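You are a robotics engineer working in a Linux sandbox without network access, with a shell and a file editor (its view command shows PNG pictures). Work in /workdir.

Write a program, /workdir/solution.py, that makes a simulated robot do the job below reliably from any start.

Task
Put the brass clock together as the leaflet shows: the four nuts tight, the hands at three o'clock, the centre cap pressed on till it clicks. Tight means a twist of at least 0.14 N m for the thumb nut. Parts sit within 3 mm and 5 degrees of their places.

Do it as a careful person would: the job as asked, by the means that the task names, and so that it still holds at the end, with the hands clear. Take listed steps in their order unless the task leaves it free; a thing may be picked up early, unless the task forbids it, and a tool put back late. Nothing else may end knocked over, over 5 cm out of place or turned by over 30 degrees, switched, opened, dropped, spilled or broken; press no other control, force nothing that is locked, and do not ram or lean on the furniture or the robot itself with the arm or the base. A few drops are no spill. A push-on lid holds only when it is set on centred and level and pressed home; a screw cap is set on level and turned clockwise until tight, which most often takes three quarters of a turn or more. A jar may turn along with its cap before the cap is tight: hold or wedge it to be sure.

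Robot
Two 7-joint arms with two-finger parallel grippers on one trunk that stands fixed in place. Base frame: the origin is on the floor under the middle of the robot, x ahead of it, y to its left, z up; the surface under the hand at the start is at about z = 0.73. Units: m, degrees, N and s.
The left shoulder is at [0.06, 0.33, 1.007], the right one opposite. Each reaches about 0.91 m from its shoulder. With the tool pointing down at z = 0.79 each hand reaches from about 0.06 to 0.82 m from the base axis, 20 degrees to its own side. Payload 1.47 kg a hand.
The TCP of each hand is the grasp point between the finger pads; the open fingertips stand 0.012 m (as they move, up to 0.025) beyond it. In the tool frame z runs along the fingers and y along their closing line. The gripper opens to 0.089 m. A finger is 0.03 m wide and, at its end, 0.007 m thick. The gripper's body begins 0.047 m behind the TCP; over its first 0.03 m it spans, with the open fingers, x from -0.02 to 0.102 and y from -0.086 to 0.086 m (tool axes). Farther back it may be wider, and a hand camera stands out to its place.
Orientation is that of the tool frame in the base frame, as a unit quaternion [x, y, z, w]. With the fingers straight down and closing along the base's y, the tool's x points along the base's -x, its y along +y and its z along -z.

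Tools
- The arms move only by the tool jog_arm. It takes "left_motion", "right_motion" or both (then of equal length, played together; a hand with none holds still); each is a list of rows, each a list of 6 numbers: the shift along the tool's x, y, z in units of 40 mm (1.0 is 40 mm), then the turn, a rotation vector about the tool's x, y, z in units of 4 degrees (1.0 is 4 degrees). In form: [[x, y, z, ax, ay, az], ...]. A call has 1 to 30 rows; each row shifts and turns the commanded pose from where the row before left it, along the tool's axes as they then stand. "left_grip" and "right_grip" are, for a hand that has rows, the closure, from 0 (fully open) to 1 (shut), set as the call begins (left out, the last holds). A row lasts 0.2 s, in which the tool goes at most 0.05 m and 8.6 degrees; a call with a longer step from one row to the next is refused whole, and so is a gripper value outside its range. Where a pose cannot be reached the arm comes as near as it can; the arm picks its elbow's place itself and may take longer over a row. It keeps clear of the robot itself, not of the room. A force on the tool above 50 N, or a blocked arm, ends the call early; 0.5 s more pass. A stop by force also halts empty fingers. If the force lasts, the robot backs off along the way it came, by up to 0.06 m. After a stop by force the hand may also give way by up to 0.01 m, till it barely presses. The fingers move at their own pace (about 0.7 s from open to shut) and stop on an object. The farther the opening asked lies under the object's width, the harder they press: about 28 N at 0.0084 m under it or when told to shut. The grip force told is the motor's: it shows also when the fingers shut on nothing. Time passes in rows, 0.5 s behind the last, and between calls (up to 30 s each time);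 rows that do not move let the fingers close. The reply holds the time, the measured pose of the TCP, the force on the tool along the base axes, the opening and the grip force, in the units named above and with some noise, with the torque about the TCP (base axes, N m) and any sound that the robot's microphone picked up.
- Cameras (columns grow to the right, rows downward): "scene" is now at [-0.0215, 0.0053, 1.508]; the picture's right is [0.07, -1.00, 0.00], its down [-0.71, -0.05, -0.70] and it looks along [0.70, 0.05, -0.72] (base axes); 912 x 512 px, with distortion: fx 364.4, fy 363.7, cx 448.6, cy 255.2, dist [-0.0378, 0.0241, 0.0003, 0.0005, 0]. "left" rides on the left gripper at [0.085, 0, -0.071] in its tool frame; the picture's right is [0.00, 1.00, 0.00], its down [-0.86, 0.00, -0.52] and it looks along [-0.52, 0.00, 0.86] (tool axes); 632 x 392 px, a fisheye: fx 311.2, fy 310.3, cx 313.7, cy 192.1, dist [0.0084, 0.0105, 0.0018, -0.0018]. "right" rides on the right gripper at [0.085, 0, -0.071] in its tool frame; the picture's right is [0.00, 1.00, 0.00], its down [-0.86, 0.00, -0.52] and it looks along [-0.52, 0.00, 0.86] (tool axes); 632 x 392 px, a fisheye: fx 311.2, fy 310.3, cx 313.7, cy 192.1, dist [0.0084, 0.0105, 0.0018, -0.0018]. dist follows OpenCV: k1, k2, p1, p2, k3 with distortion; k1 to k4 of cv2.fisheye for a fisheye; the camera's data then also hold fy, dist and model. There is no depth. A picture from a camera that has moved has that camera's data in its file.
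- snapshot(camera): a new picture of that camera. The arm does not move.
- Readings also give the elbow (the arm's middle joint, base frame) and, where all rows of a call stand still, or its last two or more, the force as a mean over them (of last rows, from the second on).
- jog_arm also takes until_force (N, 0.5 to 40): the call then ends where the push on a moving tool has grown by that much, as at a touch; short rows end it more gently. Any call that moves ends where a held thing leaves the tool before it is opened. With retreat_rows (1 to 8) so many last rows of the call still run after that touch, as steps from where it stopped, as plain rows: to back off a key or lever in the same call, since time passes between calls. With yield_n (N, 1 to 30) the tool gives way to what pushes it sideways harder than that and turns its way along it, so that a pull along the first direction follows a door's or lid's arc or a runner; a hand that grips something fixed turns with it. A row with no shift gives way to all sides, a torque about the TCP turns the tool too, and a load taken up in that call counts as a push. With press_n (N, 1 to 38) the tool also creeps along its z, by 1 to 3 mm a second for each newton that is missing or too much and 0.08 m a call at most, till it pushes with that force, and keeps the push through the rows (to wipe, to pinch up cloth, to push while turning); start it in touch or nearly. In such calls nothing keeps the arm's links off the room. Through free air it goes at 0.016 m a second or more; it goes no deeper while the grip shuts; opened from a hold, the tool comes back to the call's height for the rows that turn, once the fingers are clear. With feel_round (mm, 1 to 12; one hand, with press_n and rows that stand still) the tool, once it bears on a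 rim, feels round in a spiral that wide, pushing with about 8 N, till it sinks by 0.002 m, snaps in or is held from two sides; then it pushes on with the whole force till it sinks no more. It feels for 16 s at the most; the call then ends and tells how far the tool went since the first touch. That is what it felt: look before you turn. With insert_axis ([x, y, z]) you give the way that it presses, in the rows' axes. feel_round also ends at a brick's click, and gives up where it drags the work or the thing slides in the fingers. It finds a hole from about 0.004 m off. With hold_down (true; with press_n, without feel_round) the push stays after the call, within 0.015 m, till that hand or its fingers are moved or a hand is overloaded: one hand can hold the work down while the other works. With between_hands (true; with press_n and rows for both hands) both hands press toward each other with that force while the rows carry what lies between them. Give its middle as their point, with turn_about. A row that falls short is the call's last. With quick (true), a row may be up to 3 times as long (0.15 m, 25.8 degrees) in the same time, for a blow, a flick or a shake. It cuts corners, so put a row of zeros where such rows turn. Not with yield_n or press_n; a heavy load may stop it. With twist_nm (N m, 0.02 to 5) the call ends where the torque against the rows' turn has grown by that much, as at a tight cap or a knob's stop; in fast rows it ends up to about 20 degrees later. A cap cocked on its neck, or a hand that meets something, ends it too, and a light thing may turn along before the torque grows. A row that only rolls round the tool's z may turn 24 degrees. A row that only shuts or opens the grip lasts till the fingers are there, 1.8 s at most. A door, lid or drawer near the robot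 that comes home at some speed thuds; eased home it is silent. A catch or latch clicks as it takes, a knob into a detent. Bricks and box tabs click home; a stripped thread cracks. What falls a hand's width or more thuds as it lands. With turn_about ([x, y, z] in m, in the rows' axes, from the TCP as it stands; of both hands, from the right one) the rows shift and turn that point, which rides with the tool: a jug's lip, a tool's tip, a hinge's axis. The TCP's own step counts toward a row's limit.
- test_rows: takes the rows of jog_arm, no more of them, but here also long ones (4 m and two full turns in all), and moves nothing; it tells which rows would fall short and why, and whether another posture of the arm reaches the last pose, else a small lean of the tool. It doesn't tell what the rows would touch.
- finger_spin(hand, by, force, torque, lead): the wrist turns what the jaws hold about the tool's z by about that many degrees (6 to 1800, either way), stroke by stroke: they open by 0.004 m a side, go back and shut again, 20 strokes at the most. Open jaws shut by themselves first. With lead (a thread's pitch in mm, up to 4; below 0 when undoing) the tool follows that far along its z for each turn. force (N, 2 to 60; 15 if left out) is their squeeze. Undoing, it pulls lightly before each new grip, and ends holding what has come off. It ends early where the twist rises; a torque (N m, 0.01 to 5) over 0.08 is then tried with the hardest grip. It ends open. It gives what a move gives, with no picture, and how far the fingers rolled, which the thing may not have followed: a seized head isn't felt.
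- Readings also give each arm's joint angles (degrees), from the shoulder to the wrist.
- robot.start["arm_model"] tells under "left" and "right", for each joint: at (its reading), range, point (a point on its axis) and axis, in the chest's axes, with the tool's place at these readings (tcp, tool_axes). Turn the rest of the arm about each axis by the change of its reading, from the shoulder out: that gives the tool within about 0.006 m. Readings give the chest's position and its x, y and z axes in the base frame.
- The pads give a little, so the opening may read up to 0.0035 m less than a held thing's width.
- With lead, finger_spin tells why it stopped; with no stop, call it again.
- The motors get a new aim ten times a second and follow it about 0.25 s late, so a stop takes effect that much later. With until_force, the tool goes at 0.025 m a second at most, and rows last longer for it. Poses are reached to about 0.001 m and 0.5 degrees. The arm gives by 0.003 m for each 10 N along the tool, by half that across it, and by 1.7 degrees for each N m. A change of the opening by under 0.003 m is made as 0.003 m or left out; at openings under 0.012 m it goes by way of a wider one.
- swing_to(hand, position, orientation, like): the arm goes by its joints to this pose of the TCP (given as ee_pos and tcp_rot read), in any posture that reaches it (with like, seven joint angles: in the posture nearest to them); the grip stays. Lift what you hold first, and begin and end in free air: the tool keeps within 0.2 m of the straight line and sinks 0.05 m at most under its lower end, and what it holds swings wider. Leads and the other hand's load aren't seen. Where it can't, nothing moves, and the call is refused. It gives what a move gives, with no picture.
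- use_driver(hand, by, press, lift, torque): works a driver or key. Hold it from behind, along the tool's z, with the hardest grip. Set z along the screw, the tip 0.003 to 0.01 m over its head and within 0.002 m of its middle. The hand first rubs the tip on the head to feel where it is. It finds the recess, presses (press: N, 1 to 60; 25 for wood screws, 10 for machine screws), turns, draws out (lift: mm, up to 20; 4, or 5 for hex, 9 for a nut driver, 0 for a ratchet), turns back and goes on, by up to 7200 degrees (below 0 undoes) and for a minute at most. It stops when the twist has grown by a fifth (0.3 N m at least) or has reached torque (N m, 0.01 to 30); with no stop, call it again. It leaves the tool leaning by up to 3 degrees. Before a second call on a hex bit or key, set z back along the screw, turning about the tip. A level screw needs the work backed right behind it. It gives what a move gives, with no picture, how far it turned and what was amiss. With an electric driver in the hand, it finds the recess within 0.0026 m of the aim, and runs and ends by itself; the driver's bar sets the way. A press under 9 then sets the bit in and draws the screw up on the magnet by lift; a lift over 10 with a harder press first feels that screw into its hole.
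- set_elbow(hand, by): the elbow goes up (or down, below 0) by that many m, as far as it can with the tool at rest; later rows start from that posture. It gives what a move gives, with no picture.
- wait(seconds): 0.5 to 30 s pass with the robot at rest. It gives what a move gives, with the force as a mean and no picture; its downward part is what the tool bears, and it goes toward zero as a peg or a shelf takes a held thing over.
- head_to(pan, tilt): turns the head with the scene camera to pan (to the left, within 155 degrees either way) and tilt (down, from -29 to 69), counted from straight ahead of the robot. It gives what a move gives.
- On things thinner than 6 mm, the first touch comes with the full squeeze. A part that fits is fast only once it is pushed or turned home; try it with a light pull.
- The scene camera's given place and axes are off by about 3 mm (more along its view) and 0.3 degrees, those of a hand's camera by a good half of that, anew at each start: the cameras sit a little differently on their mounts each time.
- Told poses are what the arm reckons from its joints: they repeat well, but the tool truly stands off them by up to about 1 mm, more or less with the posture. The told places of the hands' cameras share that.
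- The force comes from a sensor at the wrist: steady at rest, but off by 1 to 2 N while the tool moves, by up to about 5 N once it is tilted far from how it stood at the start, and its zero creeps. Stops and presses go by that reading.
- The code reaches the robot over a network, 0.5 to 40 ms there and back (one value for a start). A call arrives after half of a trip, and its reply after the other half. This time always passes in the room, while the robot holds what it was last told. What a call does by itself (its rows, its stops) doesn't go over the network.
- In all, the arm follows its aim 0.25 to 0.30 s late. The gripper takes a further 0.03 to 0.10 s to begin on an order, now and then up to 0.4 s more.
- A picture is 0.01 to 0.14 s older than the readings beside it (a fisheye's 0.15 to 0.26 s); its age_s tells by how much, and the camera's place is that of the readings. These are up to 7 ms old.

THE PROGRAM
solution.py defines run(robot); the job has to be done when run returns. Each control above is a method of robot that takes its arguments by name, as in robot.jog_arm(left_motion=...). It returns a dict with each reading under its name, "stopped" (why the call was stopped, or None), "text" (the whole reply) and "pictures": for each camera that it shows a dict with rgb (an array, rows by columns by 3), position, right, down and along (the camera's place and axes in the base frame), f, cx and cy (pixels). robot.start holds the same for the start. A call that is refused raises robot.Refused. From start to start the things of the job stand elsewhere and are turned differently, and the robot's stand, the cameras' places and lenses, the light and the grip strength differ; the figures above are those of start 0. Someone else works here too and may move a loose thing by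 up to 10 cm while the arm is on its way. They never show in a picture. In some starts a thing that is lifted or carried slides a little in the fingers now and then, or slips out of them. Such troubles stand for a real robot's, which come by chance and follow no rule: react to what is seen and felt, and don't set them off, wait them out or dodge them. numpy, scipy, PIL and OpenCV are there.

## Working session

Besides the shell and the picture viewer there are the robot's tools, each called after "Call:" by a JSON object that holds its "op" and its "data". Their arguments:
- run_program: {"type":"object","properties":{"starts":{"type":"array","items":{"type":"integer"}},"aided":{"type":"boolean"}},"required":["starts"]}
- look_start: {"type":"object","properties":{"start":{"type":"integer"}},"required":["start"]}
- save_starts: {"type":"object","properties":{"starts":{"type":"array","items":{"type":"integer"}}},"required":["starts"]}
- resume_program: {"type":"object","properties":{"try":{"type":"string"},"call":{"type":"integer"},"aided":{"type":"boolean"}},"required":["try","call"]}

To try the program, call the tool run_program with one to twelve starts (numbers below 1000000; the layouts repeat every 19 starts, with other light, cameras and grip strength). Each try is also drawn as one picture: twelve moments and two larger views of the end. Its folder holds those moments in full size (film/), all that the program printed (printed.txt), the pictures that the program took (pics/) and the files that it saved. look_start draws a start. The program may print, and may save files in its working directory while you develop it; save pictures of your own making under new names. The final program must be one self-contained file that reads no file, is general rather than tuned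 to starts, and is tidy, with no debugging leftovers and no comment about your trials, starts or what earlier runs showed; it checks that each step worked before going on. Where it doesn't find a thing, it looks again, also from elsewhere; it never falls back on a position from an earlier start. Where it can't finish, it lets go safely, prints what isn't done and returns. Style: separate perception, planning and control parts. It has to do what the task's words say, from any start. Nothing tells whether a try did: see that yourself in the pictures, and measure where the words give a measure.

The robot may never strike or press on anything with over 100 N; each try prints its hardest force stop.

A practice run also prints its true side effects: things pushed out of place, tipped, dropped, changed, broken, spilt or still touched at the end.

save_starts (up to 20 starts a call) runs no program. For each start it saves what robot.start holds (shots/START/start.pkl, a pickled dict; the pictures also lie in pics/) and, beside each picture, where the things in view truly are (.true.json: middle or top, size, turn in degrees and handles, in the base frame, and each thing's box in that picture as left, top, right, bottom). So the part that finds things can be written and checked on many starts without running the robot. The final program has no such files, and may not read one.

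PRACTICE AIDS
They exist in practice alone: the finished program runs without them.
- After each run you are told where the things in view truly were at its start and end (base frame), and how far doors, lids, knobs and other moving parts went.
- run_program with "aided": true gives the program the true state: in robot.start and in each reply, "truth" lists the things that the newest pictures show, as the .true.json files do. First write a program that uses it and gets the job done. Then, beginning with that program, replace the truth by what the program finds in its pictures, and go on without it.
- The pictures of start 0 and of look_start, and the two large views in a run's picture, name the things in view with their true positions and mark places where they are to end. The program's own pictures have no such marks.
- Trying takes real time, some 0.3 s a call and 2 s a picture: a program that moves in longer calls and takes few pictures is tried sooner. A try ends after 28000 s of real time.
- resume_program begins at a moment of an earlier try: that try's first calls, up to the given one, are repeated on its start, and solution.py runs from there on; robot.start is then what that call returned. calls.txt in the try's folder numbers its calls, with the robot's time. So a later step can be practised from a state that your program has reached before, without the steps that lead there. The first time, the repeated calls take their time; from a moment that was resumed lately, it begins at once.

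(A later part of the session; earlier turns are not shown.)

Call:
{"op": "run_program", "data": {"starts": [300,301,302,303,304], "aided": false}}

```text
start 300: the program ran to its end; ended at 1579 s after 718 calls; force stops 0; side effects: none; picture: runs/035_start300/film.png
truly, at the start (base frame, m): clock back plate middle [0.793, 0.053, 0.783], turned -89.0 degrees; spring barrel middle [0.753, 0.381, 0.767], turned -112.0 degrees; escape wheel middle [0.633, 0.334, 0.767], turned -112.0 degrees; clock anchor middle [0.666, 0.414, 0.767], turned -112.0 degrees; large clock wheel middle [0.717, 0.294, 0.767], turned -112.0 degrees; medium clock wheel middle [0.684, 0.215, 0.767], turned -112.0 degrees; hour wheel middle [0.602, 0.26, 0.752], turned -112.0 degrees; clock pillar middle [0.639, -0.084, 0.767], turned -93.0 degrees; clock pillar middle [0.636, -0.129, 0.767], turned -93.0 degrees; clock pillar middle [0.634, -0.174, 0.767], turned -93.0 degrees; clock pillar middle [0.632, -0.219, 0.767], turned -93.0 degrees; hour hand middle [0.61, -0.267, 0.748], turned -93.0 degrees; minute hand middle [0.614, -0.309, 0.748], turned -93.0 degrees; clock front plate middle [0.827, -0.14, 0.752], turned -88.0 degrees; clock dial middle [0.876, -0.31, 0.739], turned -87.0 degrees; thumb nut middle [0.581, -0.082, 0.75], turned -93.0 degrees
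truly, at the end (base frame, m): clock back plate middle [0.606, 0.035, 0.783], turned -89.0 degrees; spring barrel middle [0.567, 0.052, 0.769], turned -145.0 degrees; escape wheel middle [0.632, 0.025, 0.769], turned -143.0 degrees; clock anchor middle [0.64, 0.054, 0.769], turned -105.0 degrees; large clock wheel middle [0.598, 0.035, 0.769], turned -142.0 degrees; medium clock wheel middle [0.611, 0.005, 0.769], turned -155.0 degrees; hour wheel middle [0.598, 0.035, 0.803], turned -64.0 degrees; clock pillar middle [0.66, 0.093, 0.769], turned -79.0 degrees; clock pillar middle [0.661, -0.023, 0.769], turned -79.0 degrees; clock pillar middle [0.536, 0.092, 0.769], turned -64.0 degrees; clock pillar middle [0.537, -0.024, 0.769], turned -76.0 degrees; hour hand middle [0.599, 0.02, 0.815], turned -179.0 degrees; minute hand middle [0.62, 0.036, 0.823], turned -89.0 degrees; clock front plate middle [0.605, 0.035, 0.796], turned -89.0 degrees; clock dial middle [0.598, 0.035, 0.8], turned -89.0 degrees; thumb nut middle [0.66, 0.094, 0.801], turned -93.0 degrees
Setback: what the left hand held has slipped out
The clock is together.

start 301: the program ran to its end; ended at 1582 s after 714 calls; force stops 0; side effects: none; picture: runs/035_start301/film.png
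truly, at the start (base frame, m): clock back plate middle [0.724, 0.06, 0.783], turned -108.0 degrees; spring barrel middle [0.748, 0.444, 0.767], turned -58.0 degrees; escape wheel middle [0.717, 0.319, 0.767], turned -58.0 degrees; clock anchor middle [0.671, 0.392, 0.767], turned -58.0 degrees; large clock wheel middle [0.799, 0.364, 0.767], turned -58.0 degrees; medium clock wheel middle [0.844, 0.292, 0.767], turned -58.0 degrees; hour wheel middle [0.759, 0.251, 0.752], turned -58.0 degrees; clock pillar middle [0.647, -0.095, 0.767], turned -88.0 degrees; clock pillar middle [0.649, -0.14, 0.767], turned -88.0 degrees; clock pillar middle [0.65, -0.185, 0.767], turned -88.0 degrees; clock pillar middle [0.652, -0.23, 0.767], turned -88.0 degrees; hour hand middle [0.633, -0.279, 0.748], turned -88.0 degrees; minute hand middle [0.641, -0.32, 0.748], turned -88.0 degrees; clock front plate middle [0.788, -0.146, 0.752], turned -93.0 degrees; clock dial middle [0.763, -0.336, 0.739], turned -98.0 degrees; thumb nut middle [0.589, -0.097, 0.75], turned -88.0 degrees
truly, at the end (base frame, m): clock back plate middle [0.609, 0.022, 0.783], turned -91.0 degrees; spring barrel middle [0.572, 0.04, 0.769], turned -101.0 degrees; escape wheel middle [0.635, 0.011, 0.769], turned -81.0 degrees; clock anchor middle [0.645, 0.039, 0.769], turned -107.0 degrees; large clock wheel middle [0.602, 0.022, 0.769], turned -96.0 degrees; medium clock wheel middle [0.613, -0.009, 0.769], turned -143.0 degrees; hour wheel middle [0.602, 0.021, 0.803], turned -1.0 degrees; clock pillar middle [0.666, 0.078, 0.769], turned -63.0 degrees; clock pillar middle [0.662, -0.038, 0.769], turned -81.0 degrees; clock pillar middle [0.541, 0.081, 0.769], turned -69.0 degrees; clock pillar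 middle [0.538, -0.035, 0.769], turned -81.0 degrees; hour hand middle [0.602, 0.007, 0.815], turned 179.0 degrees; minute hand middle [0.623, 0.021, 0.823], turned -91.0 degrees; clock front plate middle [0.609, 0.022, 0.796], turned -91.0 degrees; clock dial middle [0.602, 0.022, 0.8], turned -91.0 degrees; thumb nut middle [0.665, 0.078, 0.801], turned -78.0 degrees
The clock is together.

start 302: the program ran to its end; ended at 1553 s after 716 calls; force stops 0; side effects: none; picture: runs/035_start302/film.png
truly, at the start (base frame, m): clock back plate middle [0.758, 0.033, 0.783], turned -93.0 degrees; spring barrel middle [0.698, 0.401, 0.767], turned -68.0 degrees; escape wheel middle [0.645, 0.283, 0.767], turned -68.0 degrees; clock anchor middle [0.613, 0.363, 0.767], turned -68.0 degrees; large clock wheel middle [0.734, 0.312, 0.767], turned -68.0 degrees; medium clock wheel middle [0.765, 0.234, 0.767], turned -68.0 degrees; hour wheel middle [0.675, 0.208, 0.752], turned -68.0 degrees; clock pillar middle [0.649, -0.118, 0.767], turned -98.0 degrees; clock pillar middle [0.643, -0.162, 0.767], turned -98.0 degrees; clock pillar middle [0.638, -0.207, 0.767], turned -98.0 degrees; clock pillar middle [0.632, -0.251, 0.767], turned -98.0 degrees; hour hand middle [0.605, -0.297, 0.748], turned -98.0 degrees; minute hand middle [0.606, -0.339, 0.748], turned -98.0 degrees; clock front plate middle [0.812, -0.138, 0.752], turned -88.0 degrees; clock dial middle [0.815, -0.324, 0.739], turned -73.0 degrees; thumb nut middle [0.592, -0.11, 0.75], turned -98.0 degrees
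truly, at the end (base frame, m): clock back plate middle [0.61, 0.015, 0.783], turned -87.0 degrees; spring barrel middle [0.571, 0.03, 0.769], turned -98.0 degrees; escape wheel middle [0.637, 0.007, 0.769], turned -93.0 degrees; clock anchor middle [0.644, 0.036, 0.769], turned -102.0 degrees; large clock wheel middle [0.603, 0.014, 0.769], turned -91.0 degrees; medium clock wheel middle [0.617, -0.015, 0.769], turned -108.0 degrees; hour wheel middle [0.603, 0.014, 0.803], turned -18.0 degrees; clock pillar middle [0.661, 0.076, 0.769], turned -80.0 degrees; clock pillar middle [0.668, -0.04, 0.769], turned -79.0 degrees; clock pillar middle [0.538, 0.069, 0.769], turned -66.0 degrees; clock pillar middle [0.544, -0.047, 0.769], turned -81.0 degrees; hour hand middle [0.604, 0.0, 0.815], turned -177.0 degrees; minute hand middle [0.624, 0.015, 0.823], turned -87.0 degrees; clock front plate middle [0.61, 0.014, 0.796], turned -87.0 degrees; clock dial middle [0.603, 0.014, 0.8], turned -87.0 degrees; thumb nut middle [0.662, 0.076, 0.801], turned -105.0 degrees
The clock is together.

start 303: the program ran to its end; ended at 928 s after 610 calls; force stops 0; side effects: none; picture: runs/035_start303/film.png
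truly, at the start (base frame, m): clock back plate middle [0.724, 0.044, 0.783], turned -75.0 degrees; spring barrel middle [0.699, 0.424, 0.767], turned -80.0 degrees; escape wheel middle [0.624, 0.319, 0.767], turned -80.0 degrees; clock anchor middle [0.608, 0.405, 0.767], turned -80.0 degrees; large clock wheel middle [0.716, 0.331, 0.767], turned -80.0 degrees; medium clock wheel middle [0.732, 0.247, 0.767], turned -80.0 degrees; hour wheel middle [0.638, 0.24, 0.752], turned -80.0 degrees; clock pillar middle [0.664, -0.104, 0.767], turned -95.0 degrees; clock pillar middle [0.66, -0.149, 0.767], turned -95.0 degrees; clock pillar middle [0.656, -0.194, 0.767], turned -95.0 degrees; clock pillar middle [0.652, -0.239, 0.767], turned -95.0 degrees; hour hand middle [0.628, -0.286, 0.748], turned -95.0 degrees; minute hand middle [0.631, -0.327, 0.748], turned -95.0 degrees; clock front plate middle [0.797, -0.14, 0.752], turned -90.0 degrees; clock dial middle [0.785, -0.335, 0.739], turned -84.0 degrees; thumb nut middle [0.606, -0.099, 0.75], turned -95.0 degrees
truly, at the end (base frame, m): clock back plate middle [0.614, 0.02, 0.783], turned -88.0 degrees; spring barrel middle [0.575, 0.036, 0.769], turned -118.0 degrees; escape wheel middle [0.641, 0.011, 0.769], turned -96.0 degrees; clock anchor middle [0.648, 0.04, 0.769], turned -105.0 degrees; large clock wheel middle [0.607, 0.02, 0.769], turned -97.0 degrees; medium clock wheel middle [0.621, -0.01, 0.769], turned -113.0 degrees; hour wheel middle [0.638, 0.239, 0.752], turned -80.0 degrees; clock pillar middle [0.667, 0.08, 0.769], turned -79.0 degrees; clock pillar middle [0.671, -0.036, 0.769], turned -78.0 degrees; clock pillar middle [0.543, 0.075, 0.769], turned -64.0 degrees; clock pillar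 middle [0.547, -0.041, 0.769], turned -81.0 degrees; hour hand middle [0.628, -0.286, 0.748], turned -95.0 degrees; minute hand middle [0.631, -0.327, 0.748], turned -95.0 degrees; clock front plate middle [0.677, -0.067, 0.767], turned -96.0 degrees; clock dial middle [0.785, -0.335, 0.739], turned -84.0 degrees; thumb nut middle [0.606, -0.099, 0.75], turned -95.0 degrees
Setback: what the right hand held has slipped out
Setback: the front plate is not where it was
Setback: the front plate is not where it was
Setback: the front plate is not where it was
Setback: the front plate is not where it was
Setback: the front plate is not where it was
Setback: the front plate is not where it was
Setback: the front plate is not where it was
Setback: the front plate is not where it was
Setback: the front plate is not where it was
Setback: the front plate is not where it was
Setback: the front plate is not where it was
Setback: the front plate is not where it was
Setback: the front plate is not where it was
Not done: put on the front plate; screw on nut 1; screw on nut 2; screw on nut 3; screw on nut 4; put on the dial; put on the hour wheel; put on the hour hand; put on the minute hand; set the hands to three o'clock; press the cap on; check the hands and the cap

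start 304: the program ran to its end; ended at 1705 s after 761 calls; force stops 0; side effects: none; picture: runs/035_start304/film.png
truly, at the start (base frame, m): clock back plate middle [0.798, 0.038, 0.783], turned -108.0 degrees; spring barrel middle [0.72, 0.416, 0.767], turned -77.0 degrees; escape wheel middle [0.65, 0.307, 0.767], turned -77.0 degrees; clock anchor middle [0.63, 0.392, 0.767], turned -77.0 degrees; large clock wheel middle [0.741, 0.324, 0.767], turned -77.0 degrees; medium clock wheel middle [0.761, 0.241, 0.767], turned -77.0 degrees; hour wheel middle [0.668, 0.229, 0.752], turned -77.0 degrees; clock pillar middle [0.651, -0.107, 0.767], turned -95.0 degrees; clock pillar middle [0.647, -0.152, 0.767], turned -95.0 degrees; clock pillar middle [0.644, -0.197, 0.767], turned -95.0 degrees; clock pillar middle [0.64, -0.241, 0.767], turned -95.0 degrees; hour hand middle [0.616, -0.289, 0.748], turned -95.0 degrees; minute hand middle [0.619, -0.33, 0.748], turned -95.0 degrees; clock front plate middle [0.797, -0.14, 0.752], turned -90.0 degrees; clock dial middle [0.824, -0.324, 0.739], turned -110.0 degrees; thumb nut middle [0.593, -0.102, 0.75], turned -95.0 degrees
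truly, at the end (base frame, m): clock back plate middle [0.615, 0.018, 0.783], turned -92.0 degrees; spring barrel middle [0.577, 0.036, 0.769], turned -122.0 degrees; escape wheel middle [0.641, 0.007, 0.769], turned -86.0 degrees; clock anchor middle [0.65, 0.036, 0.769], turned -108.0 degrees; large clock wheel middle [0.607, 0.018, 0.769], turned -100.0 degrees; medium clock wheel middle [0.619, -0.012, 0.769], turned -117.0 degrees; hour wheel middle [0.608, 0.018, 0.803], turned -25.0 degrees; clock pillar middle [0.671, 0.074, 0.769], turned -85.0 degrees; clock pillar middle [0.668, -0.042, 0.769], turned -84.0 degrees; clock pillar middle [0.547, 0.077, 0.769], turned -71.0 degrees; clock pillar middle [0.543, -0.038, 0.769], turned -85.0 degrees; hour hand middle [0.607, 0.003, 0.815], turned 178.0 degrees; minute hand middle [0.629, 0.017, 0.823], turned -92.0 degrees; clock front plate middle [0.615, 0.018, 0.796], turned -92.0 degrees; clock dial middle [0.607, 0.018, 0.8], turned -92.0 degrees; thumb nut middle [0.671, 0.074, 0.801], turned -85.0 degrees
Setback: what the right hand held has slipped out
The clock is together.
```

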